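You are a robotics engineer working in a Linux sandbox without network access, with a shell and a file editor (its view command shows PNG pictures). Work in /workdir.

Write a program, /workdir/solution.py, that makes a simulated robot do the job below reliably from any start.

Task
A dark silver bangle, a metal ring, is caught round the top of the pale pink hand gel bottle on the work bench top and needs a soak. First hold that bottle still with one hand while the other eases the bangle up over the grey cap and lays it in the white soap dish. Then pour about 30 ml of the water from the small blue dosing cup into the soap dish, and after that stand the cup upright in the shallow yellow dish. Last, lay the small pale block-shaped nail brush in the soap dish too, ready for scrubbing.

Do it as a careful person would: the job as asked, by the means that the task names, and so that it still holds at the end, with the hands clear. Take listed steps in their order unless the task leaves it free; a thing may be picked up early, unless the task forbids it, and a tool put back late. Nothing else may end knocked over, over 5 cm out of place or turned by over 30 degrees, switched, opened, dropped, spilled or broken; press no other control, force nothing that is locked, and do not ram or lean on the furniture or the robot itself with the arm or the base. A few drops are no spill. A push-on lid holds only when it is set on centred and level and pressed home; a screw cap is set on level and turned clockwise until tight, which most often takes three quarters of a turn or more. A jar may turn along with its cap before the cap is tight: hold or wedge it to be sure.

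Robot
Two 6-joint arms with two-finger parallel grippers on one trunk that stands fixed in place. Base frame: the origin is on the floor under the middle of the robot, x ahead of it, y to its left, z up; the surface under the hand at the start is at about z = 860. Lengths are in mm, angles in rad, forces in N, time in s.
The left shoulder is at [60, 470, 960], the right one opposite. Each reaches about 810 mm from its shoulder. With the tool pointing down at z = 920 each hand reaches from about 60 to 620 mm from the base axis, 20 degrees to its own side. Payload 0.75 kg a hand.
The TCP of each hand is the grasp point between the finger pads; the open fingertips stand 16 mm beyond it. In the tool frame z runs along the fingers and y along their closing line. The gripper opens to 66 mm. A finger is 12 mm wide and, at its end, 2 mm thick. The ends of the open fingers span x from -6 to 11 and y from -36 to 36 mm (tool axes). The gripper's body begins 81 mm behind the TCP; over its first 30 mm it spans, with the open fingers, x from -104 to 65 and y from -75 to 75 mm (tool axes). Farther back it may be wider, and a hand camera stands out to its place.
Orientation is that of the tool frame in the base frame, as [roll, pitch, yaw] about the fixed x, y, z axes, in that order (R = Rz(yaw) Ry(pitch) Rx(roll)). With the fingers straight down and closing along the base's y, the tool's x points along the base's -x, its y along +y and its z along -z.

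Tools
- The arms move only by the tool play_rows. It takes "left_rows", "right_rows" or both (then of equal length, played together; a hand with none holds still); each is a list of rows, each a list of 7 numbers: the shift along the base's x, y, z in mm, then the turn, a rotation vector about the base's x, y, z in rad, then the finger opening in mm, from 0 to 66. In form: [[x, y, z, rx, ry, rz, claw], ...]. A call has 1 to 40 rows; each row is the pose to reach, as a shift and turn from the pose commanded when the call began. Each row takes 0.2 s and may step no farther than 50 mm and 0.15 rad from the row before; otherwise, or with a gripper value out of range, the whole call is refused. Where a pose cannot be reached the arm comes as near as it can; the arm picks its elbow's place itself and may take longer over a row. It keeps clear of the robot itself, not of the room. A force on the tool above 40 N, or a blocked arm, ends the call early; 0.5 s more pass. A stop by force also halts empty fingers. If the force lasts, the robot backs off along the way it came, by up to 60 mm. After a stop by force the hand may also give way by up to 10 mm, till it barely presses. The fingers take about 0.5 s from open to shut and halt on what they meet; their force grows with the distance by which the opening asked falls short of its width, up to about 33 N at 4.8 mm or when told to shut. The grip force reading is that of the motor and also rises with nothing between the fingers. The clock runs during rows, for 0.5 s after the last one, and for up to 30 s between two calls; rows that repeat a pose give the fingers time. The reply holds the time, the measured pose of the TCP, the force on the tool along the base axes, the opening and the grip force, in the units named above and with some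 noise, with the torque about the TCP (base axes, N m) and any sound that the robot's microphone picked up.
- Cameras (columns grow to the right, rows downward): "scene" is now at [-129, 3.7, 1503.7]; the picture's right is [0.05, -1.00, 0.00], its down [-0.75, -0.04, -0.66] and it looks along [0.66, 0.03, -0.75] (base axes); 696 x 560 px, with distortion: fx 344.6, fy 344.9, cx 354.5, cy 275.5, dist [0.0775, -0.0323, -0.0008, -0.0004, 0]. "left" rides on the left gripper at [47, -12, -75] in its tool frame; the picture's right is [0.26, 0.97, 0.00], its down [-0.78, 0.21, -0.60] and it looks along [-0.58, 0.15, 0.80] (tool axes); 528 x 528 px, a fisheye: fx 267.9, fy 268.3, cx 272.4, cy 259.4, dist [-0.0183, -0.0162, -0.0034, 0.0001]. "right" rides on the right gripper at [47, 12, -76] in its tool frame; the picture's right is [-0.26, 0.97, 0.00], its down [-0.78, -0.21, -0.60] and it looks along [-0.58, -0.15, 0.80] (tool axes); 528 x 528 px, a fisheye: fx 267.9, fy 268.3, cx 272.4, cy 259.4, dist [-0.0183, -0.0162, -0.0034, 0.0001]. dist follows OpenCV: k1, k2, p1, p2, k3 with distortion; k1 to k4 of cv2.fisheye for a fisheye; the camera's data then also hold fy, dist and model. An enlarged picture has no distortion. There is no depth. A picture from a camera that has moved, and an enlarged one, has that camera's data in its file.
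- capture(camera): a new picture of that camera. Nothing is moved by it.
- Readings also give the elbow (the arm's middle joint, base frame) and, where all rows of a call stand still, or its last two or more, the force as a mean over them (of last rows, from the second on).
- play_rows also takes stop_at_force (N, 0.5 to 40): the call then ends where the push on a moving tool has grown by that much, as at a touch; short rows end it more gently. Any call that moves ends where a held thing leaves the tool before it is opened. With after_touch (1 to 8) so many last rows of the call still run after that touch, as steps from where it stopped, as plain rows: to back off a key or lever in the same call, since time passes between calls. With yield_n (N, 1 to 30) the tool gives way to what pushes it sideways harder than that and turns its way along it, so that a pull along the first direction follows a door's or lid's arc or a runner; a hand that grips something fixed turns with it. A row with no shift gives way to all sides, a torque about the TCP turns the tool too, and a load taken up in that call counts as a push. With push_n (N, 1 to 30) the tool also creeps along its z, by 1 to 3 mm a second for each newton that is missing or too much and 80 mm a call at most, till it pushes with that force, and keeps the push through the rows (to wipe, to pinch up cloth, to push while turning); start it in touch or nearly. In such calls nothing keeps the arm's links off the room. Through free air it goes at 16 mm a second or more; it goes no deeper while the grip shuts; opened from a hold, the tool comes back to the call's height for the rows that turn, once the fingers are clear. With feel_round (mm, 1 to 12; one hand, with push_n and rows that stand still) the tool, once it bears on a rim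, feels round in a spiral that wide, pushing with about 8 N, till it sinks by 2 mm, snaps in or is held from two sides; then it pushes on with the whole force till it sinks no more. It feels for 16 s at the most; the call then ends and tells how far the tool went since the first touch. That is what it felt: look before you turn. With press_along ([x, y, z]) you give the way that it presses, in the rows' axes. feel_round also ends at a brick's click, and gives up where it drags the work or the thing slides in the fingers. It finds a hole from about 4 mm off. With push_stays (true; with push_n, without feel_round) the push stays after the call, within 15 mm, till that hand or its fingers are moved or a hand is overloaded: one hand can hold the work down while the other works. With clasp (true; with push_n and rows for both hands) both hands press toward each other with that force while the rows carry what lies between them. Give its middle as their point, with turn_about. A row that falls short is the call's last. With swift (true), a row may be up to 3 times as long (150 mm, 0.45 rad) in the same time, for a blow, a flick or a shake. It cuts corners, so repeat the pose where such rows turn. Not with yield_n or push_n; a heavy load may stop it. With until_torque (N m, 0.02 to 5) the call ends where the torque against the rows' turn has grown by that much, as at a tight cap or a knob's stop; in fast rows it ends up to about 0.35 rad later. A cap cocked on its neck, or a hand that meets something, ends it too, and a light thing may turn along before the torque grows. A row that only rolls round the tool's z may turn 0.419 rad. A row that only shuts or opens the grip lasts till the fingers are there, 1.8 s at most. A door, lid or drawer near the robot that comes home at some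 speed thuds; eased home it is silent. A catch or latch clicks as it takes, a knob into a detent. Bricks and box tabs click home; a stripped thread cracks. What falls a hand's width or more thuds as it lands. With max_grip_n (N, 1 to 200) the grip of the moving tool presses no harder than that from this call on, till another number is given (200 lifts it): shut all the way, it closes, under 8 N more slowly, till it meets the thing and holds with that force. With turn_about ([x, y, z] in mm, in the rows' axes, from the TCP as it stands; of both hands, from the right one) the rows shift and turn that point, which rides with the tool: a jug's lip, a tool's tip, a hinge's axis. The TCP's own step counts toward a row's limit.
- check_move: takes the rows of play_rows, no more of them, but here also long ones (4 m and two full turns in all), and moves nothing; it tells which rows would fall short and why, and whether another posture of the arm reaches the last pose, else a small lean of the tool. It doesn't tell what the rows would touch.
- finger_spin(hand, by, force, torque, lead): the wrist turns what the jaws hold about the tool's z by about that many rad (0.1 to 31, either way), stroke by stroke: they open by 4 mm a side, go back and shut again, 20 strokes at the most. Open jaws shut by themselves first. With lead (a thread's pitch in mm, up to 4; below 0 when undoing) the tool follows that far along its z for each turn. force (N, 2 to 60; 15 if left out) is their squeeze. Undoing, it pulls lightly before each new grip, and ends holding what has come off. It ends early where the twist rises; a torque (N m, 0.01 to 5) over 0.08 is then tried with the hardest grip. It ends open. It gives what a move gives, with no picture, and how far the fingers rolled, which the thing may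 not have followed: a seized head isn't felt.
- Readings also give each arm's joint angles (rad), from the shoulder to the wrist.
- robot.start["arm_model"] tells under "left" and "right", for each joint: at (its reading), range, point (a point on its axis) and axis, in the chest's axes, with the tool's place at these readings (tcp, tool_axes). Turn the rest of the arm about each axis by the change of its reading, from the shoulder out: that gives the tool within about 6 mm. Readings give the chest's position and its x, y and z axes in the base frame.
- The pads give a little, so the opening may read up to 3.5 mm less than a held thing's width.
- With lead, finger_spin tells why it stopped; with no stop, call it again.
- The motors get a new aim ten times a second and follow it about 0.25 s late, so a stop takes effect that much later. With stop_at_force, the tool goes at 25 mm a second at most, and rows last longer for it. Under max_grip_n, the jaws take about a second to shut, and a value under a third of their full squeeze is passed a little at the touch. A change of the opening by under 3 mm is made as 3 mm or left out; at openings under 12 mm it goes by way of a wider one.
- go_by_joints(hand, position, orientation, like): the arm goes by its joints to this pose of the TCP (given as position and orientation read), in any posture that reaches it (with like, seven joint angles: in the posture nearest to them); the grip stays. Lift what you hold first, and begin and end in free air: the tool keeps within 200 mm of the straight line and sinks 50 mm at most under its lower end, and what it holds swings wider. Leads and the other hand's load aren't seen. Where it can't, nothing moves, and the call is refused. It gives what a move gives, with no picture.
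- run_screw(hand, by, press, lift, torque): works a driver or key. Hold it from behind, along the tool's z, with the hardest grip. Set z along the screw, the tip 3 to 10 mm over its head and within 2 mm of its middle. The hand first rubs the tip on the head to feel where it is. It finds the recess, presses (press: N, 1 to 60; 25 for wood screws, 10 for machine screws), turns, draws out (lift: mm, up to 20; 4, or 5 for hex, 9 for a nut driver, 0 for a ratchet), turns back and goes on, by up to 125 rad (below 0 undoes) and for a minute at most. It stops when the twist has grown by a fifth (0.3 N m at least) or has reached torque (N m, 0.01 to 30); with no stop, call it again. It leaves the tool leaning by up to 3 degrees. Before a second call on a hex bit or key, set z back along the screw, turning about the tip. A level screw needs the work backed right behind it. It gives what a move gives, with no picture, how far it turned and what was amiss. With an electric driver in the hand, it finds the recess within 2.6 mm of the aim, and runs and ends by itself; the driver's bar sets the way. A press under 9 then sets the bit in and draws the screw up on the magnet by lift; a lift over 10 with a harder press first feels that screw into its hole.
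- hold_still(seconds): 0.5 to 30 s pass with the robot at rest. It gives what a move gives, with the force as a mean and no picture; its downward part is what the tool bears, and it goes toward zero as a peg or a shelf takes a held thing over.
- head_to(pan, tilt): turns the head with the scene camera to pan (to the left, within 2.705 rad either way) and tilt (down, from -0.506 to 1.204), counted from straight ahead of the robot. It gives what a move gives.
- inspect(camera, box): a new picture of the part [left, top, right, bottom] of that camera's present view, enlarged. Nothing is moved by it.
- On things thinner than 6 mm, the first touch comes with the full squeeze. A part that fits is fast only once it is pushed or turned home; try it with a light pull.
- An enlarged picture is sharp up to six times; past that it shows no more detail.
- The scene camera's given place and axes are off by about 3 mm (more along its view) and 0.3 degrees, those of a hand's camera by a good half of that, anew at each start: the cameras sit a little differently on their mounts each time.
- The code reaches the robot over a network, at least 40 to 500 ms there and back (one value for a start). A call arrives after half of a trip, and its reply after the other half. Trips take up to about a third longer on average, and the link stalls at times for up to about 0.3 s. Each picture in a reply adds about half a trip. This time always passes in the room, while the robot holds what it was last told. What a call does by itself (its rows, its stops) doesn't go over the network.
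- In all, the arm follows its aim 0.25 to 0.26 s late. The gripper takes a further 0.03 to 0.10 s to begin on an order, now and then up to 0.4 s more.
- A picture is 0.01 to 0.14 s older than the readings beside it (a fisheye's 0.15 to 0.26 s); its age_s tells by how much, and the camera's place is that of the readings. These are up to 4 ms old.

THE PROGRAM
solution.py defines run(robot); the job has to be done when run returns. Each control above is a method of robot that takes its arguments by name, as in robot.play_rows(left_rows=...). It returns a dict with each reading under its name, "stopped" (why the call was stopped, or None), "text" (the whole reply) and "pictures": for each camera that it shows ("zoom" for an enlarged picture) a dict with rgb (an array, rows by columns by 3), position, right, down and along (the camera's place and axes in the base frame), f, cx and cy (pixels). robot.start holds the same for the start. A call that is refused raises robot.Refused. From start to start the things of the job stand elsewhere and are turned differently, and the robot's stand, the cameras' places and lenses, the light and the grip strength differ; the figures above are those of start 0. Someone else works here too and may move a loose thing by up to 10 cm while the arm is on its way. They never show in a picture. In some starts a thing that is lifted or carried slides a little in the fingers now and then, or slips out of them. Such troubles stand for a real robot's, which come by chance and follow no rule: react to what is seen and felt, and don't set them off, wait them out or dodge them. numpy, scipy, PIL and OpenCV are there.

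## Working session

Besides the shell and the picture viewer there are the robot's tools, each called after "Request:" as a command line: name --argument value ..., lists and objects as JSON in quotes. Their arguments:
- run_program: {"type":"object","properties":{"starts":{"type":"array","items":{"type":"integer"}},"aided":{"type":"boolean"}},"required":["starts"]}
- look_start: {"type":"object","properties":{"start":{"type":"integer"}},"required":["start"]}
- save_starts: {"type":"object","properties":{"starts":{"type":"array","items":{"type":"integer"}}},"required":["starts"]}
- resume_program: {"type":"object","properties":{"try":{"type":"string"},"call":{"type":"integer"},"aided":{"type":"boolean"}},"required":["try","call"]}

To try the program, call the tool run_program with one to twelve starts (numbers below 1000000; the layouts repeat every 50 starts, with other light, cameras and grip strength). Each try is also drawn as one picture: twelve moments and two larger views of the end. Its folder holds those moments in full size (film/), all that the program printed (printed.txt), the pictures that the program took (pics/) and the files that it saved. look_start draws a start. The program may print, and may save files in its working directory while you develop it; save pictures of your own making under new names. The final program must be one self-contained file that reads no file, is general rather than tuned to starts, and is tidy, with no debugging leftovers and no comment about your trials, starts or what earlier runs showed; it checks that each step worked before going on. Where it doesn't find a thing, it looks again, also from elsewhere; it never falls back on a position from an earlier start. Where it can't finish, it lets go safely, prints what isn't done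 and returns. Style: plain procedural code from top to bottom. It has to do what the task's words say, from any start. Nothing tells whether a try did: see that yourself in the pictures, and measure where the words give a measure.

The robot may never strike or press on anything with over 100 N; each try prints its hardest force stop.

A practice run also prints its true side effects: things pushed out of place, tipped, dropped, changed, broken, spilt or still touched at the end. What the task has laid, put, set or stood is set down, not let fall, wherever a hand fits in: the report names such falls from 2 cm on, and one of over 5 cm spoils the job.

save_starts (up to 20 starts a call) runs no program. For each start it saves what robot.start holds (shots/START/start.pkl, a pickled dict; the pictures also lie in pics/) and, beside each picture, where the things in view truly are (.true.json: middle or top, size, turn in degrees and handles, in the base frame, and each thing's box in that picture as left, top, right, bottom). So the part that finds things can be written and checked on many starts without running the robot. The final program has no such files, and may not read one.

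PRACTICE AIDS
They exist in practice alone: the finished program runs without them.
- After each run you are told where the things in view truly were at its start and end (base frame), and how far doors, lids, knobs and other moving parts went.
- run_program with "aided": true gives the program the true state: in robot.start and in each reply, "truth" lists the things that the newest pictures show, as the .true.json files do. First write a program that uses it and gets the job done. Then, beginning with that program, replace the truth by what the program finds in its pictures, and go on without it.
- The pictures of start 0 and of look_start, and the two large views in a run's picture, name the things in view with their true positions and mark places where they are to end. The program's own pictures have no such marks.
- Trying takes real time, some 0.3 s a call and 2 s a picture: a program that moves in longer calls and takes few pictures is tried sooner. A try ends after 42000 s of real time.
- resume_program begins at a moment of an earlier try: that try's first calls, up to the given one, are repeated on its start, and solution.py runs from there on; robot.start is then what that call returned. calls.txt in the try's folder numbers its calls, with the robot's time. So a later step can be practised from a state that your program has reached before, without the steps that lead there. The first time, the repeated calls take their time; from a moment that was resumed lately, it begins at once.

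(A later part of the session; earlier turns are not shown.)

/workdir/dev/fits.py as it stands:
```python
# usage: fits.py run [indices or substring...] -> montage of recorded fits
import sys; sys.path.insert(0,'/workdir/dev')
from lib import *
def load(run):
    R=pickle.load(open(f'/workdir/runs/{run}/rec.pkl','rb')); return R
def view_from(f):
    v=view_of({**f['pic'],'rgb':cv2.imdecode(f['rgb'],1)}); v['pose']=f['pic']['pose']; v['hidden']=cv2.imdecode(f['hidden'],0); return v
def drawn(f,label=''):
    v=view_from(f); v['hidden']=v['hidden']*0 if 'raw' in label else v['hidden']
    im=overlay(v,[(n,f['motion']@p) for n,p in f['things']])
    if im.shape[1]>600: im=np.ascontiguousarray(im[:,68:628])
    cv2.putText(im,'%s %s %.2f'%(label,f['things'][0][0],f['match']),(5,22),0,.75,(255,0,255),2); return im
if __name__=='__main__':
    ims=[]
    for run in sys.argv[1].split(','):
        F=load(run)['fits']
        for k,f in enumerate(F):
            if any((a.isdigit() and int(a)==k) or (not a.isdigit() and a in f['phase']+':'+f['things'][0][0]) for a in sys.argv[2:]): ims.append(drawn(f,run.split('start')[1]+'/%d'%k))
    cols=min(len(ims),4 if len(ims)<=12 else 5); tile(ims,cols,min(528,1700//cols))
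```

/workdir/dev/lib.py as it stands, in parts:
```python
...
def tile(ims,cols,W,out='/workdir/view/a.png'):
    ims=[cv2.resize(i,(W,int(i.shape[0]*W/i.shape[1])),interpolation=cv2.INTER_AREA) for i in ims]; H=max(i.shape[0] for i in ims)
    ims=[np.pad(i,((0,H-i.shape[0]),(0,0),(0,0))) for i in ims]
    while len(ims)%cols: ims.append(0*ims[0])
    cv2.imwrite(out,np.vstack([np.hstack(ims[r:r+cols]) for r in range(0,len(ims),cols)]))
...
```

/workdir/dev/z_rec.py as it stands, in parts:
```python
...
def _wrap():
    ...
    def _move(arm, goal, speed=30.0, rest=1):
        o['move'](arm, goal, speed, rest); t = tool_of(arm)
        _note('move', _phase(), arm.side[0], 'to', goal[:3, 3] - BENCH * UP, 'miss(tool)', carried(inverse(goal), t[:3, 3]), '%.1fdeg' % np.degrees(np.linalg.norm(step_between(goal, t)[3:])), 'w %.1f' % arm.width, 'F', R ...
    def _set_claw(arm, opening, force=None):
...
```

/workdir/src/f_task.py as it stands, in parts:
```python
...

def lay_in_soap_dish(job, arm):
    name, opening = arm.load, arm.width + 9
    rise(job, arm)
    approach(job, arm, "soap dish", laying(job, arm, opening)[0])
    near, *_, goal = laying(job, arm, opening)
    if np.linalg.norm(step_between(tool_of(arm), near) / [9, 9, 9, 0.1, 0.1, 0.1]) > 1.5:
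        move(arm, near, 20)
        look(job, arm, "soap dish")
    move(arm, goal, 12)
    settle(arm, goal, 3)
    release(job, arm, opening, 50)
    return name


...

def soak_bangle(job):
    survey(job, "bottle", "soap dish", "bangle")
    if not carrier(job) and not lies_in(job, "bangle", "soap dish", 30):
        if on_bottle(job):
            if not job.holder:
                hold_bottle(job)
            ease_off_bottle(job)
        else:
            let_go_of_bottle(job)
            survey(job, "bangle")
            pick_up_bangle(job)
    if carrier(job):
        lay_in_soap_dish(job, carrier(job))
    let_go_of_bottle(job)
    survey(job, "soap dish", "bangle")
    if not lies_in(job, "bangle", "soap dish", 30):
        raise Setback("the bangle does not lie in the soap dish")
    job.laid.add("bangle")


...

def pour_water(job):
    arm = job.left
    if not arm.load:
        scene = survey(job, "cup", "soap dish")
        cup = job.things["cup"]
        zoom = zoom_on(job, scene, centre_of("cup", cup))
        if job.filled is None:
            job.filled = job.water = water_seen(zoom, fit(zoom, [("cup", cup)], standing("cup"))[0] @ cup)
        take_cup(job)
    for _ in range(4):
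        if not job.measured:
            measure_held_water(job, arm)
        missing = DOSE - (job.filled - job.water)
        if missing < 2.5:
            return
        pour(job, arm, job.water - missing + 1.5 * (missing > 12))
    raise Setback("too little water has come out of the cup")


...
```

```bash
cd /workdir; cut -c1-170 runs/010_start0/log.txt | sed 's/soak_bangle/S/; s/pour_water/P/; s/lay_in_soap_dish/lay/; s/miss(tool)/miss/' | grep -v "survey/park\|plan.*rise\|plan.*lookout"
```

```text
  8.5 #5 FIT 0 S/survey/find/seen_from_head bottle match 0.80 d [ 4.8  0.3 -0. ] rot [-0. -0. -0.] search 18
  8.5 #6 FIT 1 S/survey/find/seen_from_head soap dish match 0.71 d [2.  0.6 0. ] rot [ 0.  -0.  -1.7] search 18
  8.5 #7 FIT 2 S/survey/find/seen_on_bottle bangle match 0.68 d [ 0.2 -0.  -0.1] rot [ 0.   0.5 -0. ] search 0
  8.5 #8 FIT 3 S/survey/find/seen_from_head cup match 0.83 d [ 1.2 -1.2  0. ] rot [-0.  0. -0.] search 18
  8.5 #9 FIT 4 S/survey/find/seen_from_head yellow dish match 0.71 d [0.4 1.1 0. ] rot [-0.  -0.  -1.5] search 18
  8.5 #10 FIT 5 S/survey/find/seen_from_head brush match 0.96 d [ 0.5 -0.2  0. ] rot [-0.  -0.   1.9] search 18
  8.5 #10 THINGS {'bottle': [441, -150, 0], 'soap dish': [392, 39, 0], 'bangle': [441, -150, 95], 'cup': [465, 167, 0], 'yellow dish': [332, 185, 0], 'brush': [326, -62, 
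  8.5 #10 plan S/hold_bottle/cheapest r cost 1.2 az 70 lean 68
 17.6 #11 move S/hold_bottle/travel r to [ 425.  -193.3  200. ] miss [ 4.6 -0.9  4.5] 1.0deg w 66.0 F [-13.7  -7.3  -4.3]
 17.6 #12 FIT 6 S/hold_bottle/look bottle match 0.68 d [-1.4 -0.2  0.9] rot [ 1.3 -0.7 -0. ] search 26
 17.6 #12    err r [2.2 2.2 0. ] [-0.9  0.4 -0.1]
 21.5 #13 move S/hold_bottle r to [ 425.  -193.3   73.7] miss [-2.2  3.7 -2.2] 0.6deg w 66.0 F [3.7 3.1 7.3]
 21.5 #14 FIT 7 S/hold_bottle/look bottle match 0.60 d [8.3 3.8 9.2] rot [ 0.8 -1.7 -0. ] search 16
 21.5 #14    err r [-5.3 -1.2 -8.1] [-1.7  1.6  0.3]
 23.6 #15 move S/hold_bottle/settle r to [ 425.  -193.3   73.7] miss [ 2.9  1.4 -0.4] 0.2deg w 66.0 F [-13.7  -2.5   4.7]
 25.8 #16 move S/hold_bottle r to [ 440.8 -149.7   55. ] miss [ 0.8 -1.7  0.2] 0.3deg w 66.0 F [-12.9  -7.2   3.8]
 27.3 #17 CLAW S/hold_bottle/grip r 0.0 15 -> 55.0 grip 15.7
 27.3 #17 plan S/ease_off_bottle/cheapest l cost 0.0 az -68 lean 54
 31.2 #18 move S/ease_off_bottle/travel l to [350.6 209.4 245.9] miss [ 1.6 -0.4  3.3] 0.8deg w 24.0 F [-4.6  6.6 -2.6]
 35.4 #19 move S/ease_off_bottle/travel l to [401.  -61.9 200. ] miss [-1. -9.  7.] 2.0deg w 24.0 F [-13.3  15.8  -4.1]
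 35.4 #19 move S/ease_off_bottle/travel l to [401.  -61.9 200. ] miss [-1. -9.  7.] 2.0deg w 24.0 F [-13.3  15.8  -4.1]
 35.4 #20 FIT 8 S/ease_off_bottle/look bangle match 0.61 d [  0.1   1.9 -10.9] rot [0.1 0.1 0. ] search 26
 35.4 #20    err l [-0.2 -1.2  9.6] [-0.5 -0.3 -0.1]
 38.5 #21 move S/ease_off_bottle l to [413.  -89.4 122.2] miss [-2.9 -0.8 -1. ] 0.2deg w 24.0 F [-7.8 10.7  2.4]
 38.5 #22 FIT 9 S/ease_off_bottle/look bangle match 0.54 d [0.8 0.1 2.5] rot [-1.6  0.3  0. ] search 13
 38.5 #22    err l [-1.1 -1.6  8.2] [ 0.5 -0.4 -0.2]
 40.9 #23 move S/ease_off_bottle l to [ 421.  -109.7  106.3] miss [-1.7 -2.5  0.8] 0.5deg w 24.0 F [-13.2  17.   -1. ]
 40.9 #24 FIT 10 S/ease_off_bottle/look bangle match 0.66 d [0.4 0.1 1. ] rot [-0.7  0.4  0. ] search 9
 40.9 #24    err l [-1.5 -1.8  7.4] [ 0.8 -0.6 -0.1]
 43.2 #25 move S/ease_off_bottle l to [ 423.4 -115.7  101.6] miss [-1.   0.3  0.3] 0.1deg w 24.0 F [-15.   19.5   1.5]
 44.7 #26 CLAW S/ease_off_bottle/take/grip l 0.0 25 -> 9.2 grip 21.6
 47.6 #27 move S/ease_off_bottle l to [ 422.9 -114.3  157.6] miss [ 2.  -3.4  5. ] 0.5deg w 9.2 F [-0.1 -1.2 -8.8]
 47.6 #28 FIT 11 S/ease_off_bottle/check_load bangle match 0.45 d [-1.4  0.7 -2. ] rot [ 0.8 -4.6 -0.7] search 9
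 50.1 #29 move S/lay/rise l to [410.8 -89.2 200. ] miss [-2.   2.1 -0.3] 0.4deg w 9.2 F [ 15.6 -21.6   2. ]
 50.1 #29 plan S/lay/laying/cheapest l cost 5.3 az -37 lean 24
 53.3 #30 move S/lay/travel l to [352.2  70.7 200. ] miss [ 1.   3.4 -9.4] 1.5deg w 9.2 F [ 11.1 -13.5   1.9]
 53.3 #31 FIT 12 S/lay/look/check_load bangle match 0.75 d [-1.3  0.3  1.4] rot [1.8 0.1 0. ] search 9
 53.3 #31 FIT 13 S/lay/look soap dish match 0.92 d [ 1.3 11.8  5.9] rot [-0.6  2.2  3. ] search 24
 53.3 #31    err l [ -5.  -10.3   2. ] [ 0.4 -1.6 -2.3]
 56.5 #32 move S/lay l to [374.3  50.4 100.4] miss [-1.4 -2.9 -1. ] 0.4deg w 9.2 F [ 0.8 -2.2  6.6]
 56.5 #33 FIT 14 S/lay/look/check_load bangle match 0.80 d [ 0.3 -0.  -0.2] rot [0.2 0.1 0. ] search 9
 56.5 #33 FIT 15 S/lay/look soap dish match 0.84 d [-2.2 -2.   1.1] rot [-0.4  2.6 -1.8] search 14
 56.5 #33    err l [-5.1 -8.9  0.5] [ 0.7 -3.2 -1.5]
 56.5 #33 plan S/lay/laying/cheapest l cost 5.0 az -37 lean 24
 59.6 #34 move S/lay l to [374.3  51.7  50.8] miss [-1.2 -0.8 -2.3] 0.4deg w 9.2 F [ 0.2 -2.2  5.6]
 61.7 #35 CLAW S/lay/release l 18.2 None -> 18.2 grip 0.1
 63.5 #36 move S/lay/release l to [355.6  64.4  97.7] miss [0.1 2.1 2. ] 0.3deg w 18.2 F [  7.9 -10.9  -4.4]
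 64.7 #37 CLAW S/let_go_of_bottle/release r 66.0 None -> 66.0 grip 0.0
 66.5 #38 move S/let_go_of_bottle/release r to [ 427.2 -196.4   73.8] miss [-1.5  0.9 -0.9] 0.5deg w 66.0 F [13.3  6.2 -7.9]
 80.8 #43 FIT 16 S/survey/find/seen_from_head bottle match 0.66 d [ 7.7  0.9 -0. ] rot [-0. -0. -0.] search 0
 80.8 #44 FIT 17 S/survey/find/seen_from_head bottle match 0.80 d [ 5.  -0.4 -0. ] rot [-0. -0. -0.] search 18
 80.8 #44 FIT 18 S/survey/find/seen_from_head soap dish match 0.89 d [1.7 0.2 0. ] rot [ 0. -0.  3.] search 0
 80.8 #45 FIT 19 S/survey/find/seen_on_bottle bangle match 0.12 d [0.1 0.3 0.1] rot [-1.4 -1.4  0. ] search 0
 80.8 #46 FIT 20 S/survey/find/seen_in_soap_dish bangle match 0.55 d [ 1.1 -1.8  4.8] rot [-1.4 -5.6  0.1] search 18
 80.8 #46 FIT 21 S/survey/find/seen_from_head cup match 0.76 d [ 0.5  0.5 -0. ] rot [-0.  0. -0.] search 0
 80.8 #46 FIT 22 S/survey/find/seen_from_head yellow dish match 0.98 d [1.9 1.4 0. ] rot [-0.  -0.   0.1] search 0
 80.8 #46 FIT 23 S/survey/find/seen_from_head brush match 0.98 d [ 1.3  0.8 -0. ] rot [-0.   0.  -0.5] search 0
 80.8 #46 THINGS {'bottle': [443, -148, 0], 'soap dish': [392, 39, 0], 'cup': [465, 167, 0], 'yellow dish': [332, 185, 0], 'brush': [326, -62, 0], 'bangle': [393, 37, 17]
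 80.8 #47 FIT 24 P/survey/find/seen_from_head bottle match 0.67 d [ 5.5 -0.4 -0. ] rot [-0. -0. -0.] search 0
 80.8 #48 FIT 25 P/survey/find/seen_from_head bottle match 0.80 d [ 5.  -0.4 -0. ] rot [-0. -0. -0.] search 18
 80.8 #48 FIT 26 P/survey/find/seen_from_head soap dish match 0.89 d [1.7 0.2 0. ] rot [ 0.  -0.   2.9] search 0
 80.8 #48 FIT 27 P/survey/find/seen_from_head cup match 0.76 d [ 0.5  0.5 -0. ] rot [-0.  0. -0.] search 0
 80.8 #48 FIT 28 P/survey/find/seen_from_head yellow dish match 0.98 d [1.9 1.4 0. ] rot [ 0.  -0.   0.1] search 0
 80.8 #48 FIT 29 P/survey/find/seen_from_head brush match 0.98 d [ 1.2  0.8 -0. ] rot [-0.   0.  -0.5] search 0
 80.8 #48 THINGS {'bottle': [443, -148, 0], 'soap dish': [392, 39, 0], 'cup': [465, 167, 0], 'yellow dish': [332, 185, 0], 'brush': [326, -62, 0], 'bangle': [393, 37, 17]
 80.8 #49 FIT 30 P cup match 0.82 d [ 0. -0.  0.] rot [-0.  0. -0.] search 0
 80.8 #49 WATER 44.4 tilt 0.0
 80.8 #49 plan P/take_cup/cheapest l cost 0.3 az -67 lean 50
 89.2 #50 move P/take_cup/travel l to [448.6 205.5 200. ] miss [ 5.2 -0.9  6.6] 1.0deg w 66.0 F [-13.    7.2  -5.4]
 89.2 #51 FIT 31 P/take_cup/look cup match 0.66 d [-2.5  2.6 -2.4] rot [ 3.5 -1.9 -0. ] search 28
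 89.2 #51    err l [ 0.4 -4.5  1.4] [-1.8 -2.  -0.9]
 92.9 #52 move P/take_cup l to [448.6 205.5  73.4] miss [ 0.1 -2.5 -2.1] 0.2deg w 66.0 F [ 0.7 -1.7  6.3]
 92.9 #53 FIT 32 P/take_cup/look cup match 0.78 d [-3.3 -6.3  1.7] rot [-1.3 -0.4  0. ] search 16
 92.9 #53    err l [3.7 0.7 0.3] [-0.9 -1.7 -0.5]
 94.9 #54 move P/take_cup/settle l to [448.6 205.5  73.4] miss [-1.3  0.4  0.8] 0.4deg w 66.0 F [-12.2   5.8   2.5]
 97.1 #55 move P/take_cup l to [465.2 166.8  38. ] miss [ 1.9 -1.6 -0.1] 0.4deg w 66.0 F [-10.5   6.7   4.1]
 99.3 #56 CLAW P/take_cup/take/grip l 0.0 12 -> 47.5 grip 9.5
101.2 #57 move P/take_cup l to [464.6 166.5  66.9] miss [1.8 0.4 2.6] 0.6deg w 47.5 F [ -0.2  -0.7 -11.3]
101.2 #58 FIT 33 P/take_cup/check_load cup match 0.79 d [ 0.7 -0.7  0.6] rot [ 0.5  1.3 -0.8] search 9
101.2 #58 plan P/pour/pouring/cheapest l cost 0.3 az -82 lean 51
104.7 #59 move P/pour/rise l to [465.3 166.4 200. ] miss [-1.7  0.8  2.9] 0.4deg w 47.5 F [ 0.2 -2.3 -9.3]
107.9 #60 move P/pour/travel l to [348.9  79.7 200. ] miss [-0.4  1.  -2.9] 0.5deg w 47.5 F [12.1 -8.9  1.7]
107.9 #61 FIT 34 P/pour/look/check_load cup match 0.81 d [ 0.6 -0.5 -2.1] rot [-2.8 -9.2 -0.4] search 9
107.9 #61 FIT 35 P/pour/look soap dish match 0.96 d [ 1.   3.4 -2.7] rot [-0.1  1.3 -1. ] search 24
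107.9 #61    err l [ 0.2 -2.2  2.1] [-1.2 -2.4 -0.1]
111.6 #62 move P/pour l to [362.3  21.2 101.7] miss [ 1.2 -2.8 -0.2] 0.2deg w 47.5 F [-8.3 10.7  1.7]
111.6 #63 FIT 36 P/pour/look/check_load cup match 0.82 d [ 0.1  0.5 -0.1] rot [-1.6  0.2 -1.7] search 9
111.6 #63 FIT 37 P/pour/look soap dish match 0.96 d [-1.3 -0.9 -0.2] rot [-1.  0. -1.] search 15
111.6 #63    err l [ 1.5 -2.3  2.1] [-0.6 -2.5  0.3]
111.6 #63 plan P/pour/pouring/cheapest l cost 0.0 az -52 lean 42
116.0 #64 move P/pour/settle l to [383.7   5.5 100.2] miss [-0.3  0.1  0.4] 0.8deg w 47.5 F [-9.1 15.9 -3. ]
119.6 #65 move P/pour l to [384.    5.1 100.1] miss [ 1.  -0.2  0.3] 1.9deg w 47.5 F [-8.9 14.7 -2.2]
124.8 #66 move P/pour l to [383.6   4.9  99.8] miss [0.6 1.9 1.5] 0.9deg w 47.2 F [ 1.8 -3.6 -2. ]
131.4 #67 move P/pour l to [384.    5.1 100.1] miss [-0.6 -1.3 -0.1] 1.3deg w 47.2 F [ 11.4 -15.3  -1.9]
131.4 #67 move P/pour l to [384.    5.1 100.1] miss [-0.6 -1.3 -0.1] 1.3deg w 47.2 F [ 11.4 -15.3  -1.9]
137.1 #68 move P/pour l to [384.    5.1 100.1] miss [-7.4 -0.4 -7.6] 2.5deg w 47.2 F [-5.1  7.3 -3.7]
139.3 #69 move P/measure_held_water/rise l to [383.9   4.5 200. ] miss [ 4.5  0.9 10.4] 1.1deg w 47.2 F [ 1.2 -0.6 -9.1]
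143.5 #70 move P/measure_held_water/travel l to [290. 150. 200.] miss [-6.3  1.9 -6.5] 1.5deg w 47.2 F [  9.  -10.5   1.3]
143.5 #72 FIT 38 P/measure_held_water cup match 0.91 d [ 0.3 -3.2  1.2] rot [ 5.8  3.  -0.2] search 27
143.5 #72 WATER 14.3 tilt 16.1
147.4 #73 move P/measure_held_water l to [290. 150. 200.] miss [-0.4 -0.4 -0.8] 0.3deg w 47.2 F [-10.7   6.9  -5.9]
147.4 #73 plan stand_cup/cheapest l cost 0.3 az -76 lean 42
149.9 #74 move stand_cup/travel l to [323. 210. 200.] miss [ 0.4 -0.1  0.9] 0.3deg w 47.2 F [11.2 -8.5  1.3]
149.9 #75 FIT 39 stand_cup/look/check_load cup match 0.80 d [ 0.  -0.7  0. ] rot [-1.2 -0.1 -1. ] search 9
149.9 #75 FIT 40 stand_cup/look yellow dish match 0.98 d [ 2.2  4.4 -0. ] rot [ 0.5 -0.5 -0.1] search 30
149.9 #75    err l [ 0.9 -4.8  2. ] [-1.2 -2.   0.4]
153.9 #76 move stand_cup l to [333.4 181.9  74.5] miss [ 0.3 -0.7 -2.4] 0.2deg w 47.2 F [2.7 1.2 6.8]
153.9 #77 FIT 41 stand_cup/look/check_load cup match 0.72 d [-0.   0.7 -0.3] rot [2.1 0.6 1.4] search 9
153.9 #77 FIT 42 stand_cup/look yellow dish match 0.92 d [-1.8 -1.7  0.2] rot [-1.2 -0.5 -0.1] search 15
153.9 #77    err l [ 3.  -4.   1.8] [-0.4 -1.7  0.4]
157.2 #78 move stand_cup l to [333.4 181.8  39.4] miss [-2.2 -1.9 -1. ] 0.3deg w 47.0 F [-1.2  0.   8.5]
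158.6 #79 move stand_cup/settle l to [333.4 181.8  39.4] miss [-2.8 -1.  -0.5] 0.4deg w 47.0 F [-11.1   4.5   5.7]
160.5 #80 move stand_cup/settle l to [333.4 181.8  39.4] miss [ 1.2  0.9 -0.1] 0.4deg w 46.5 F [-1.3 -2.3  8.3]
162.7 #81 CLAW stand_cup/release l 66.0 None -> 66.0 grip 0.2
164.5 #82 move stand_cup/release l to [325.5 219.3  78.9] miss [ 1.8 -1.   3. ] 0.4deg w 66.0 F [12.  -7.9 -5.6]
170.9 #85 FIT 43 stand_cup/survey/find/seen_from_head bottle match 0.65 d [ 5.7 -0.5 -0. ] rot [-0. -0. -0.] search 0
170.9 #86 FIT 44 stand_cup/survey/find/seen_from_head bottle match 0.80 d [ 5.  -0.4 -0. ] rot [-0. -0. -0.] search 18
170.9 #86 FIT 45 stand_cup/survey/find/seen_from_head soap dish match 0.89 d [1.8 0.3 0. ] rot [ 0.  -0.   2.8] search 0
170.9 #86 FIT 46 stand_cup/survey/find/seen_from_head cup match 0.78 d [ 2.9  1.8 -0. ] rot [-0.  0.  0.] search 0
170.9 #87 FIT 47 stand_cup/survey/find/seen_from_head cup match 0.71 d [1.7 0.1 0. ] rot [ 0. -0. -0.] search 18
170.9 #87 FIT 48 stand_cup/survey/find/seen_from_head yellow dish match 0.91 d [ 2.7 -0.5  0. ] rot [-0.  -0.   0.2] search 0
170.9 #88 FIT 49 stand_cup/survey/find/seen_from_head yellow dish match 0.73 d [1.4 1.3 0. ] rot [-0.  -0.  -1.5] search 18
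170.9 #88 FIT 50 stand_cup/survey/find/seen_from_head brush match 0.98 d [1.3 0.9 0. ] rot [-0.   0.  -0.4] search 0
170.9 #88 THINGS {'bottle': [443, -148, 0], 'soap dish': [392, 39, 0], 'yellow dish': [333, 183, 0], 'brush': [326, -62, 0], 'bangle': [393, 37, 17], 'cup': [338, 188, 0]
170.9 #89 FIT 51 lay_brush/survey/find/seen_from_head bottle match 0.66 d [ 5.6 -0.5 -0. ] rot [-0. -0. -0.] search 0
170.9 #90 FIT 52 lay_brush/survey/find/seen_from_head bottle match 0.80 d [ 5.  -0.4 -0. ] rot [-0. -0. -0.] search 18
170.9 #90 FIT 53 lay_brush/survey/find/seen_from_head soap dish match 0.89 d [1.8 0.3 0. ] rot [ 0.  -0.   2.8] search 0
170.9 #90 FIT 54 lay_brush/survey/find/seen_from_head cup match 0.79 d [ 0.   0.7 -0. ] rot [-0.  0. -0.] search 0
170.9 #90 FIT 55 lay_brush/survey/find/seen_from_head yellow dish match 0.90 d [1.7 1.4 0. ] rot [-0.  -0.   0.2] search 0
170.9 #90 FIT 56 lay_brush/survey/find/seen_from_head brush match 0.98 d [1.3 0.8 0. ] rot [-0.   0.  -0.5] search 0
170.9 #90 THINGS {'bottle': [443, -148, 0], 'soap dish': [392, 39, 0], 'yellow dish': [333, 183, 0], 'brush': [326, -62, 0], 'bangle': [393, 37, 17], 'cup': [338, 188, 0]
170.9 #90 plan lay_brush/take_brush/handier l cost 2.5 az -9 lean 12
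170.9 #90 plan lay_brush/take_brush/handier r cost 0.0 az 22 lean 0
179.3 #91 move lay_brush/take_brush/travel r to [313.4 -85.9 200. ] miss [-0.6  1.9  7.8] 1.2deg w 43.2 F [ -9.3 -16.6  -7.6]
179.3 #92 FIT 57 lay_brush/take_brush/look brush match 0.95 d [-19.5 -16.1   1. ] rot [-4.3  7.4  2.5] search 29
179.3 #92    err r [ -5.5   3.2 -11.4] [ 2.  -4.3 -1.3]
182.6 #93 move lay_brush/take_brush r to [329.9 -60.9  53.2] miss [ 4.3 -1.5  1.8] 0.2deg w 43.2 F [-3.1 -1.8  3.7]
182.6 #94 FIT 58 lay_brush/take_brush/look brush match 0.99 d [-3.5 -0.7 -9.7] rot [ 0.8 -1.3  0.8] search 15
182.6 #94    err r [-1.2  4.3 -2.3] [ 1.5 -3.4 -1.6]
184.5 #95 move lay_brush/take_brush/settle r to [329.9 -60.9  53.2] miss [-1.4 -0.8 -0.1] 0.4deg w 43.2 F [13.6 18.9  0.5]
186.4 #96 move lay_brush/take_brush r to [329.9 -60.9  18.2] miss [ 1.6  0.5 -1.5] 0.3deg w 43.2 F [2.7 4.2 6.6]
187.8 #97 move lay_brush/take_brush/settle r to [329.9 -60.9  18.2] miss [ 1.1 -0.4  0.6] 0.3deg w 43.2 F [-13.7 -16.7  -1.5]
189.8 #98 CLAW lay_brush/take_brush/take/grip r 0.0 15 -> 23.2 grip 16.2
191.6 #99 move lay_brush/take_brush r to [330.4 -61.3  47.5] miss [-0.8  0.4  0.7] 0.2deg w 23.0 F [ 2.6  3.  -7. ]
191.6 #100 FIT 59 lay_brush/take_brush/check_load brush match 0.96 d [ 0.1 -1.   0.6] rot [ 0.3 -2.3 -0.5] search 9
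194.3 #101 move lay_brush/lay/rise r to [314.9 -85.6 200. ] miss [-2.1  2.5 -1.6] 0.1deg w 23.0 F [ -1.1  -2.2 -10.2]
194.3 #101 plan lay_brush/lay/laying/cheapest r cost 3.2 az 57 lean 16
198.1 #102 move lay_brush/lay/travel r to [360.7 -16.3 200. ] miss [ 0.8 -1.   3.5] 1.7deg w 23.0 F [-15.3 -23.6 -12.3]
198.1 #103 FIT 60 lay_brush/lay/look/check_load brush match 0.98 d [ 0.   0.1 -0.1] rot [-2.   0.2 -0.2] search 9
198.1 #103 FIT 61 lay_brush/lay/look soap dish match 0.91 d [2.1 0.2 5.4] rot [1.6 1.9 2.9] search 26
198.1 #103    err r [-7.3  8.  -6.7] [ 0.4 -4.3 -3. ]
201.5 #104 move lay_brush/lay r to [393.6  33.8  78.3] miss [-0.1 -4.2  2.8] 0.5deg w 23.0 F [-18.9 -24.7  -5.1]
201.5 #105 FIT 62 lay_brush/lay/look/check_load brush match 0.90 d [-0.4 -0.2 -1.8] rot [ 1.3 -6.3  0.5] search 9
201.5 #105 FIT 63 lay_brush/lay/look soap dish match 0.98 d [-4.1  3.2 -3.7] rot [-0.3  1.9  1.4] search 15
201.5 #105    err r [-4.3  4.6 -3.2] [ 0.6 -5.4 -3.5]
201.5 #105 plan lay_brush/lay/laying/cheapest r cost 2.3 az 57 lean 16
206.1 #106 move lay_brush/lay r to [393.2  37.1  74.9] miss [-0.1 -0.3 -0. ] 1.0deg w 23.0 F [-12.2 -18.1  -2.7]
206.1 #107 FIT 64 lay_brush/lay/look/check_load brush match 0.80 d [ 0.5 -0.2  3.1] rot [-2.   9.   0.2] search 9
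206.1 #107 FIT 65 lay_brush/lay/look soap dish match 0.97 d [0.3 0.5 0.3] rot [ 0.1  1.6 -2. ] search 15
206.1 #107    err r [-5.5  4.2 -3.5] [ 0.5 -6.4 -2.5]
208.9 #108 move lay_brush/lay r to [393.2  37.1  34.9] miss [-0.2 -0.6 -1.1] 0.4deg w 23.0 F [4.5 5.4 6.5]
210.6 #109 CLAW lay_brush/lay/release r 32.0 None -> 32.0 grip 0.1
212.4 #110 move lay_brush/lay/release r to [385.   25.   83.3] miss [-1.1  2.2  1.4] 0.3deg w 32.0 F [-1.7 -3.4 -9.7]
218.6 #113 FIT 66 lay_brush/survey/find/seen_from_head bottle match 0.67 d [ 5.5 -0.4 -0. ] rot [-0. -0. -0.] search 0
218.6 #114 FIT 67 lay_brush/survey/find/seen_from_head bottle match 0.81 d [ 5.  -0.4 -0. ] rot [-0. -0. -0.] search 18
218.6 #114 FIT 68 lay_brush/survey/find/seen_from_head soap dish match 0.88 d [2.  0.3 0. ] rot [ 0.  -0.   2.6] search 0
218.6 #114 FIT 69 lay_brush/survey/find/seen_from_head cup match 0.79 d [ 0.1  0.7 -0. ] rot [-0.  0. -0.] search 0
218.6 #114 FIT 70 lay_brush/survey/find/seen_from_head yellow dish match 0.91 d [1.7 1.4 0. ] rot [-0.  -0.   0.2] search 0
218.6 #115 FIT 71 lay_brush/survey/find/seen_in_soap_dish brush match 0.93 d [ 3.6 -0.4 -2.6] rot [  8.9 -10.2  -9.5] search 18
218.6 #115 THINGS {'bottle': [443, -148, 0], 'soap dish': [392, 39, 0], 'yellow dish': [333, 183, 0], 'bangle': [393, 37, 17], 'cup': [338, 188, 0], 'brush': [397, 39, 14
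218.6 #115 PRINT Done, with 30 ml poured.
```

View /workdir/runs/010_start0/film.png

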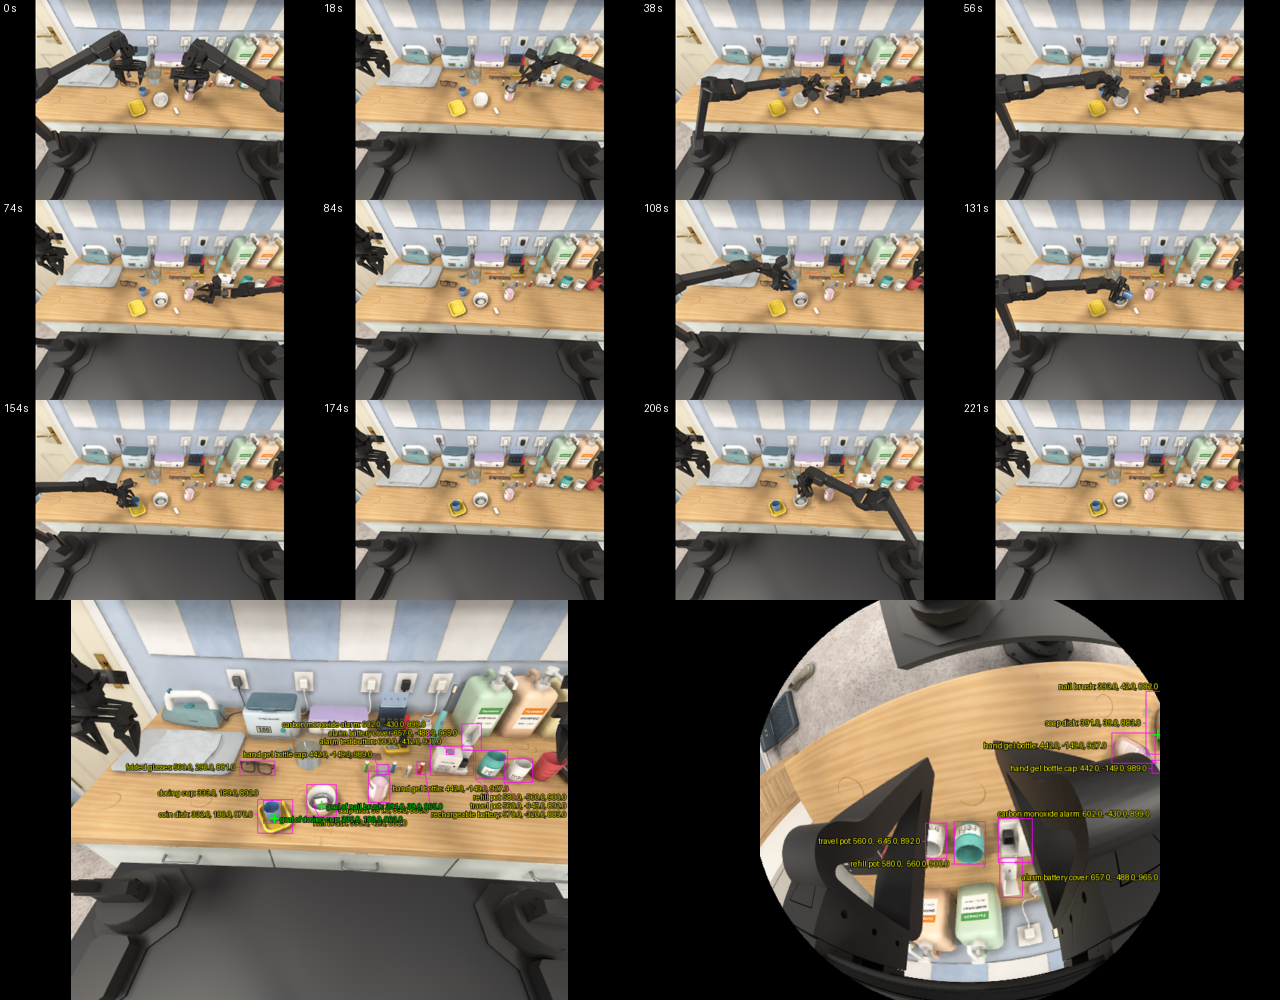

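```bash
cd /workdir; cat > dev/log.sh <<'E'
#!/bin/bash
# log.sh RUN pattern [antipattern]
sed 's/soak_bangle/S/; s/pour_water/P/; s/lay_in_soap_dish/lay/; s/miss(tool)/miss/; s/measure_held_water/meas/; s/ease_off_bottle/ease/; s/lay_brush/B/; s/\/cheapest//; s/ search [0-9]*//; s/ match//; s/  */ /g; s/\[ /[/g' /workdir/runs/$1/log.txt | grep -E "$2" | grep -vE "${3:-survey/|plan.*rise|plan.*lookout}" | cut -c1-150
E
chmod +x dev/log.sh; for s in 1 2; do echo == $s; dev/log.sh 010_start$s "WATER|PRINT|STOP|TEXT|FIT.*P/.*(check_load|meas)|plan P/pour/pouring|CLAW P" | head -42; done
```

```text
== 1
 85.5 #56 WATER 44.4 tilt 0.0
105.6 #63 CLAW P/take_cup/take/grip l 0.0 12 -> 48.1 grip 9.6
107.5 #65 FIT 37 P/take_cup/check_load cup 0.78 d [-0.2 0.1 2.4] rot [0.6 3.3 -0.4]
107.5 #65 plan P/pour/pouring l cost 0.1 az -57 lean 54
113.5 #68 FIT 38 P/pour/look/check_load cup 0.83 d [0. 0.3 -0.2] rot [-0.6 -0.4 -0.1]
117.4 #70 FIT 40 P/pour/look/check_load cup 0.81 d [-0. -0.1 0.2] rot [0.9 0.3 0.7]
117.4 #70 plan P/pour/pouring l cost 0.1 az -37 lean 53
145.6 #79 FIT 42 P/meas cup 0.90 d [-5.2 3. 3.7] rot [-8.8 -1.6 -3.7]
145.6 #79 WATER 21.2 tilt 26.4
149.5 #80 plan P/pour/pouring l cost 0.1 az -37 lean 53
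154.4 #82 FIT 43 P/pour/look/check_load cup 0.81 d [1.5 0.6 -3.2] rot [-0.5 -3.6 -0.9]
158.5 #84 FIT 45 P/pour/look/check_load cup 0.77 d [0.2 -0.1 -1.7] rot [-0.3 -2.5 0.1]
158.5 #84 plan P/pour/pouring l cost 0.0 az -47 lean 47
183.4 #92 FIT 47 P/meas cup 0.89 d [-9.2 -5.4 -1.3] rot [-2.3 0.4 0.2]
183.4 #92 WATER 20.5 tilt 21.4
187.2 #93 plan P/pour/pouring l cost 0.0 az -47 lean 47
191.5 #95 FIT 48 P/pour/look/check_load cup 0.78 d [0.1 -1.1 -0.4] rot [-0. -1.1 0.2]
195.2 #97 FIT 50 P/pour/look/check_load cup 0.77 d [0.1 0.9 0.3] rot [-0.9 -0.6 -0.6]
195.2 #97 plan P/pour/pouring l cost 0.0 az -47 lean 46
219.7 #105 FIT 52 P/meas cup 0.87 d [-5.9 -6. 0.1] rot [1.7 -0.2 -1.2]
219.7 #105 WATER 20.1 tilt 20.3
223.8 #106 plan P/pour/pouring l cost 0.0 az -47 lean 46
228.5 #108 FIT 53 P/pour/look/check_load cup 0.79 d [1.6 -0.5 -4.2] rot [-1.3 -6.8 -0.1]
232.3 #110 FIT 55 P/pour/look/check_load cup 0.75 d [-0.2 0.6 -0.8] rot [2.1 2.5 0.2]
232.3 #110 plan P/pour/pouring l cost 0.0 az -47 lean 41
251.7 #114 PRINT Setback: too little water has come out of the cup
269.0 #122 FIT 63 P/meas cup 0.87 d [-7.5 -1.3 5.8] rot [1.5 -0.3 1.5]
269.0 #122 WATER 17.3 tilt 20.5
272.9 #123 plan P/pour/pouring l cost 0.0 az -47 lean 41
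277.1 #125 FIT 64 P/pour/look/check_load cup 0.75 d [-1.3 -0.6 -7. ] rot [-0.3 3. 0. ]
280.9 #127 FIT 66 P/pour/look/check_load cup 0.78 d [-0. -0. 0.2] rot [-0.4 0.4 -0.5]
280.9 #127 plan P/pour/pouring l cost 0.0 az -47 lean 45
305.8 #135 FIT 68 P/meas cup 0.89 d [-6. -5.3 3.2] rot [-0.4 -0.7 -2.1]
305.8 #135 WATER 17.3 tilt 21.5
309.8 #136 plan P/pour/pouring l cost 0.0 az -47 lean 45
314.0 #138 FIT 69 P/pour/look/check_load cup 0.76 d [0.3 0.3 -4.2] rot [-0. -3.4 -0.2]
318.1 #140 FIT 71 P/pour/look/check_load cup 0.74 d [0.1 0.2 -0.2] rot [-0.6 -0.2 -0.8]
318.1 #140 plan P/pour/pouring l cost 0.0 az -47 lean 41
343.9 #148 FIT 73 P/meas cup 0.84 d [-3.1 -6.8 -1. ] rot [-0.6 -1.2 1.5]
343.9 #148 WATER 16.5 tilt 21.6
365.4 #159 TEXT left hand out of reach, approached as far as the arm can: row 1 (row 1: the arm can't take that pose from this posture; short by 0.0 m
415.3 #191 PRINT Done, with 28 ml poured.
== 2
 73.1 #52 WATER 44.5 tilt 0.0
 87.6 #58 CLAW P/take_cup/take/grip l 0.0 12 -> 48.1 grip 9.6
 89.4 #60 FIT 35 P/take_cup/check_load cup 0.76 d [-0.7 3.2 1.6] rot [3.5 -0.5 3.2]
 89.4 #60 plan P/pour/pouring l cost 0.2 az -65 lean 50
 94.4 #63 FIT 36 P/pour/look/check_load cup 0.78 d [-0. -0.1 -0. ] rot [-2.8 -0. -2.3]
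 97.7 #65 FIT 38 P/pour/look/check_load cup 0.70 d [0. -0.3 0.1] rot [-2.1 0.2 -1.7]
 97.7 #65 plan P/pour/pouring l cost 0.2 az -25 lean 50
127.0 #74 FIT 40 P/meas cup 0.90 d [-10.8 -6.8 7.5] rot [-0.8 -0.3 0.8]
127.0 #74 WATER 22.0 tilt 20.4
129.8 #75 plan P/pour/pouring l cost 0.2 az -25 lean 50
135.3 #77 FIT 41 P/pour/look/check_load cup 0.83 d [0.1 -0.7 0. ] rot [0.6 0.1 0.5]
138.8 #79 FIT 43 P/pour/look/check_load cup 0.78 d [-0.1 -0.5 -0. ] rot [-0.6 -0.1 -0.1]
138.8 #79 plan P/pour/pouring l cost 0.2 az -25 lean 50
162.6 #87 FIT 45 P/meas cup 0.89 d [-5. -1.4 8.4] rot [-0.2 0.2 0.4]
162.6 #87 WATER 18.4 tilt 20.0
165.8 #88 plan P/pour/pouring l cost 0.2 az -25 lean 50
171.3 #90 FIT 46 P/pour/look/check_load cup 0.84 d [0.2 0.3 -0.2] rot [-2.2 -0.2 -2.2]
174.7 #92 FIT 48 P/pour/look/check_load cup 0.82 d [0. 0.5 0.4] rot [2.8 0.8 2.1]
174.7 #92 plan P/pour/pouring l cost 0.2 az -25 lean 51
198.2 #100 FIT 50 P/meas cup 0.89 d [-6.1 -0.6 8.9] rot [-0.3 0.2 0.8]
198.2 #100 WATER 18.1 tilt 19.9
201.0 #101 plan P/pour/pouring l cost 0.2 az -25 lean 51
206.5 #103 FIT 51 P/pour/look/check_load cup 0.80 d [0.1 -0.5 -0.5] rot [-0.1 -0.8 0.3]
210.0 #105 FIT 53 P/pour/look/check_load cup 0.79 d [0. 0.5 0.3] rot [-0.4 0.6 -0.5]
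210.0 #105 plan P/pour/pouring l cost 0.2 az -25 lean 50
225.7 #109 PRINT Setback: too little water has come out of the cup
240.1 #117 FIT 61 P/meas cup 0.88 d [-6.5 -1.1 10. ] rot [1.2 0.3 -0.1]
240.1 #117 WATER 16.9 tilt 19.9
306.4 #162 PRINT Done, with 28 ml poured.
```

```bash
cd /workdir && dev/log.sh 010_start13 " P/|WATER|PRINT|STOP|TEXT" | head -50
```

```text
 78.1 #49 WATER 44.2 tilt 0.0
 78.1 #49 plan P/take_cup l cost 0.3 az -50 lean 50
 84.3 #50 move P/take_cup/travel l to [436. 267.3 200. ] miss [3.5 0.2 5.2] 0.9deg w 65.9 F [-12.3 6. -4.2]
 84.3 #51 FIT 31 P/take_cup/look cup 0.73 d [0.6 5.2 -3.7] rot [-0.4 2.2 -0. ]
 88.0 #52 move P/take_cup l to [436. 267.3 73.4] miss [-1.9 -2.9 -0.9] 0.7deg w 65.9 F [0.6 -1. 6.2]
 88.0 #53 FIT 32 P/take_cup/look cup 0.78 d [-4.8 11. -8.9] rot [2.6 1.8 -0. ]
 89.8 #54 move P/take_cup/settle l to [436. 267.3 73.4] miss [1.1 0.2 -0.1] 0.4deg w 65.9 F [1.5 -0.2 3.9]
 91.9 #55 move P/take_cup l to [463. 234.9 38. ] miss [0.2 0.9 -0.7] 0.3deg w 65.9 F [-11.5 5.4 4. ]
 94.1 #56 CLAW P/take_cup/take/grip l 0.0 12 -> 47.0 grip 9.8
 96.0 #57 move P/take_cup l to [464.1 235.9 67.9] miss [2.9 -0.4 1.7] 0.4deg w 47.0 F [1.2 -0.9 -9.4]
 96.0 #58 FIT 33 P/take_cup/check_load cup 0.79 d [1.4 1.4 -1.7] rot [-0.7 -6.3 0.8]
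 96.0 #58 plan P/pour/pouring l cost 9.0 az -62 lean 44
 99.1 #59 move P/pour/rise l to [462.8 236.5 200. ] miss [-1.8 1. 4. ] 0.2deg w 47.0 F [1.5 -1.5 -9.4]
104.0 #60 move P/pour/travel l to [444.8 -61. 200. ] miss [5. 0.7 5.4] 1.0deg w 47.0 F [-15.3 21.5 -8.1]
104.0 #61 FIT 34 P/pour/look/check_load cup 0.81 d [0.1 -0.1 0. ] rot [-0.8 -0.2 -0.7]
104.0 #61 FIT 35 P/pour/look soap dish 0.92 d [5.2 -17.6 10.8] rot [-1.3 -3.2 0.3]
107.4 #62 move P/pour l to [474.3 -113.2 101. ] miss [4.7 1.8 1.2] 0.5deg w 47.0 F [-17.3 24.4 -2. ]
107.4 #63 FIT 36 P/pour/look/check_load cup 0.79 d [0.1 0.2 0.5] rot [-1.4 -1.1 -2. ]
107.4 #63 FIT 37 P/pour/look soap dish 0.94 d [-0.2 -0.5 -2.7] rot [-0.9 -1.9 1.2]
107.4 #63 plan P/pour/pouring l cost 25.2 az -62 lean 42
109.2 #64 move P/pour/settle l to [475. -113.2 101.2] miss [-1.8 -0.5 -0.2] 0.2deg w 47.0 F [-20. 27.3 -5.1]
112.7 #65 move P/pour l to [475.2 -114.5 102.6] miss [0.2 -0.7 2.6] 2.3deg w 47.0 F [-13.9 20.8 -2. ]
116.9 #66 move P/pour l to [475.4 -115.5 101.8] miss [-0.4 -0.5 -0.2] 1.1deg w 47.0 F [20.5 -29.7 2. ]
118.4 #67 STOPPED stopped in row 4 (left hand): the force on the tool passed its limit at 40 N (the readings are from after the stop); the commanded p
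118.4 #67 PRINT Setback: the left arm was stopped: stopped in row 4 (left hand): the force on the tool passed its limit at 40 N (the readings are from
135.9 #73 move P/meas/travel l to [290. 150. 200.] miss [0.8 0.9 -2.7] 0.7deg w 47.0 F [-7.7 8.5 -3.2]
135.9 #75 FIT 44 P/meas cup 0.90 d [-9.9 -7. 3.8] rot [6.5 1.3 4.1]
135.9 #75 WATER 33.7 tilt 18.7
139.5 #76 move P/meas l to [290. 150. 200.] miss [-0.3 -1.3 0. ] 0.3deg w 47.0 F [-9.1 6.6 -6.7]
139.5 #76 plan P/pour/pouring l cost 23.5 az -62 lean 42
144.1 #77 move P/pour/travel l to [446.2 -59.9 200. ] miss [7.4 0.4 11.4] 1.0deg w 47.0 F [-14.7 21.1 -8.4]
144.1 #78 FIT 45 P/pour/look/check_load cup 0.79 d [0.2 -0.3 -1.8] rot [-0.3 -0.4 -0.7]
144.1 #78 FIT 46 P/pour/look soap dish 0.91 d [-1.2 -1.4 1. ] rot [0.6 -0. 1.3]
147.6 #79 move P/pour l to [475.8 -112.1 101.2] miss [3.4 0.2 2. ] 0.4deg w 47.0 F [-18.8 26.9 -5.1]
147.6 #80 FIT 47 P/pour/look/check_load cup 0.80 d [-1. 0.4 3.4] rot [2.7 12.9 0.1]
147.6 #80 FIT 48 P/pour/look soap dish 0.95 d [3. 0.3 -1.7] rot [-0.6 -1.2 1.6]
147.6 #80 plan P/pour/pouring l cost 0.0 az -42 lean 55
151.0 #81 move P/pour/settle l to [517.2 -67.1 102.5] miss [1.8 -0.4 3.6] 0.5deg w 47.0 F [15.2 -22.9 -3.8]
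152.2 #82 move P/pour/settle l to [517.2 -67.1 102.5] miss [-0.2 0.3 -0.5] 0.5deg w 47.0 F [13.9 -23.5 -4.6]
155.9 #83 move P/pour l to [517.1 -66.6 102.9] miss [-0.5 0.1 -1.9] 2.5deg w 47.0 F [-1.7 2. -8.5]
162.4 #84 move P/pour l to [517.1 -66.6 102.9] miss [-0.2 0.1 -1. ] 1.2deg w 46.9 F [-2.5 3.3 4. ]
167.1 #85 move P/pour l to [517.1 -66.6 102.9] miss [-4.5 0.6 -0.9] 3.1deg w 46.9 F [-11.6 17.1 0.7]
169.2 #86 move P/meas/rise l to [499.3 -44.7 200. ] miss [0.9 -0.9 4.3] 0.7deg w 46.9 F [1.8 -1.6 -9.2]
174.0 #87 move P/meas/travel l to [290. 150. 200.] miss [-14.3 6.1 -8.8] 1.9deg w 46.9 F [9.9 -10.9 -0.1]
174.0 #89 FIT 49 P/meas cup 0.88 d [-10.4 -9.4 9.6] rot [-6.3 -2.5 -0.8]
174.0 #89 WATER 18.9 tilt 25.5
177.4 #90 move P/meas l to [290. 150. 200.] miss [-0.6 -0.7 -1.5] 0.2deg w 46.9 F [-9.8 5.8 -5.8]
177.4 #90 plan P/pour/pouring l cost 0.0 az -42 lean 55
181.8 #91 move P/pour/travel l to [451.6 -5.9 200. ] miss [9. -1.1 7.5] 1.5deg w 46.9 F [-8. 15.9 -1.9]
181.8 #92 FIT 50 P/pour/look/check_load cup 0.84 d [0.1 -0.2 -0.6] rot [0.1 -1. 0.6]
```

```bash
cd /workdir && sed -i "s/v=view_from(f); v\['hidden'\]=.*/v=view_from(f)/" dev/fits.py && python - <<'E'
import sys; sys.path.insert(0,'dev')
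from fits import *
ims=[]
for run,ks in (('010_start0',(33,34,38)),('010_start13',(33,45,47,44,49))):
    F=load(run)['fits']
    for k in ks: ims.append(drawn(F[k],run[9:]+'/%d'%k))
tile(ims,4,450)
E
```

```text
(no output)
```

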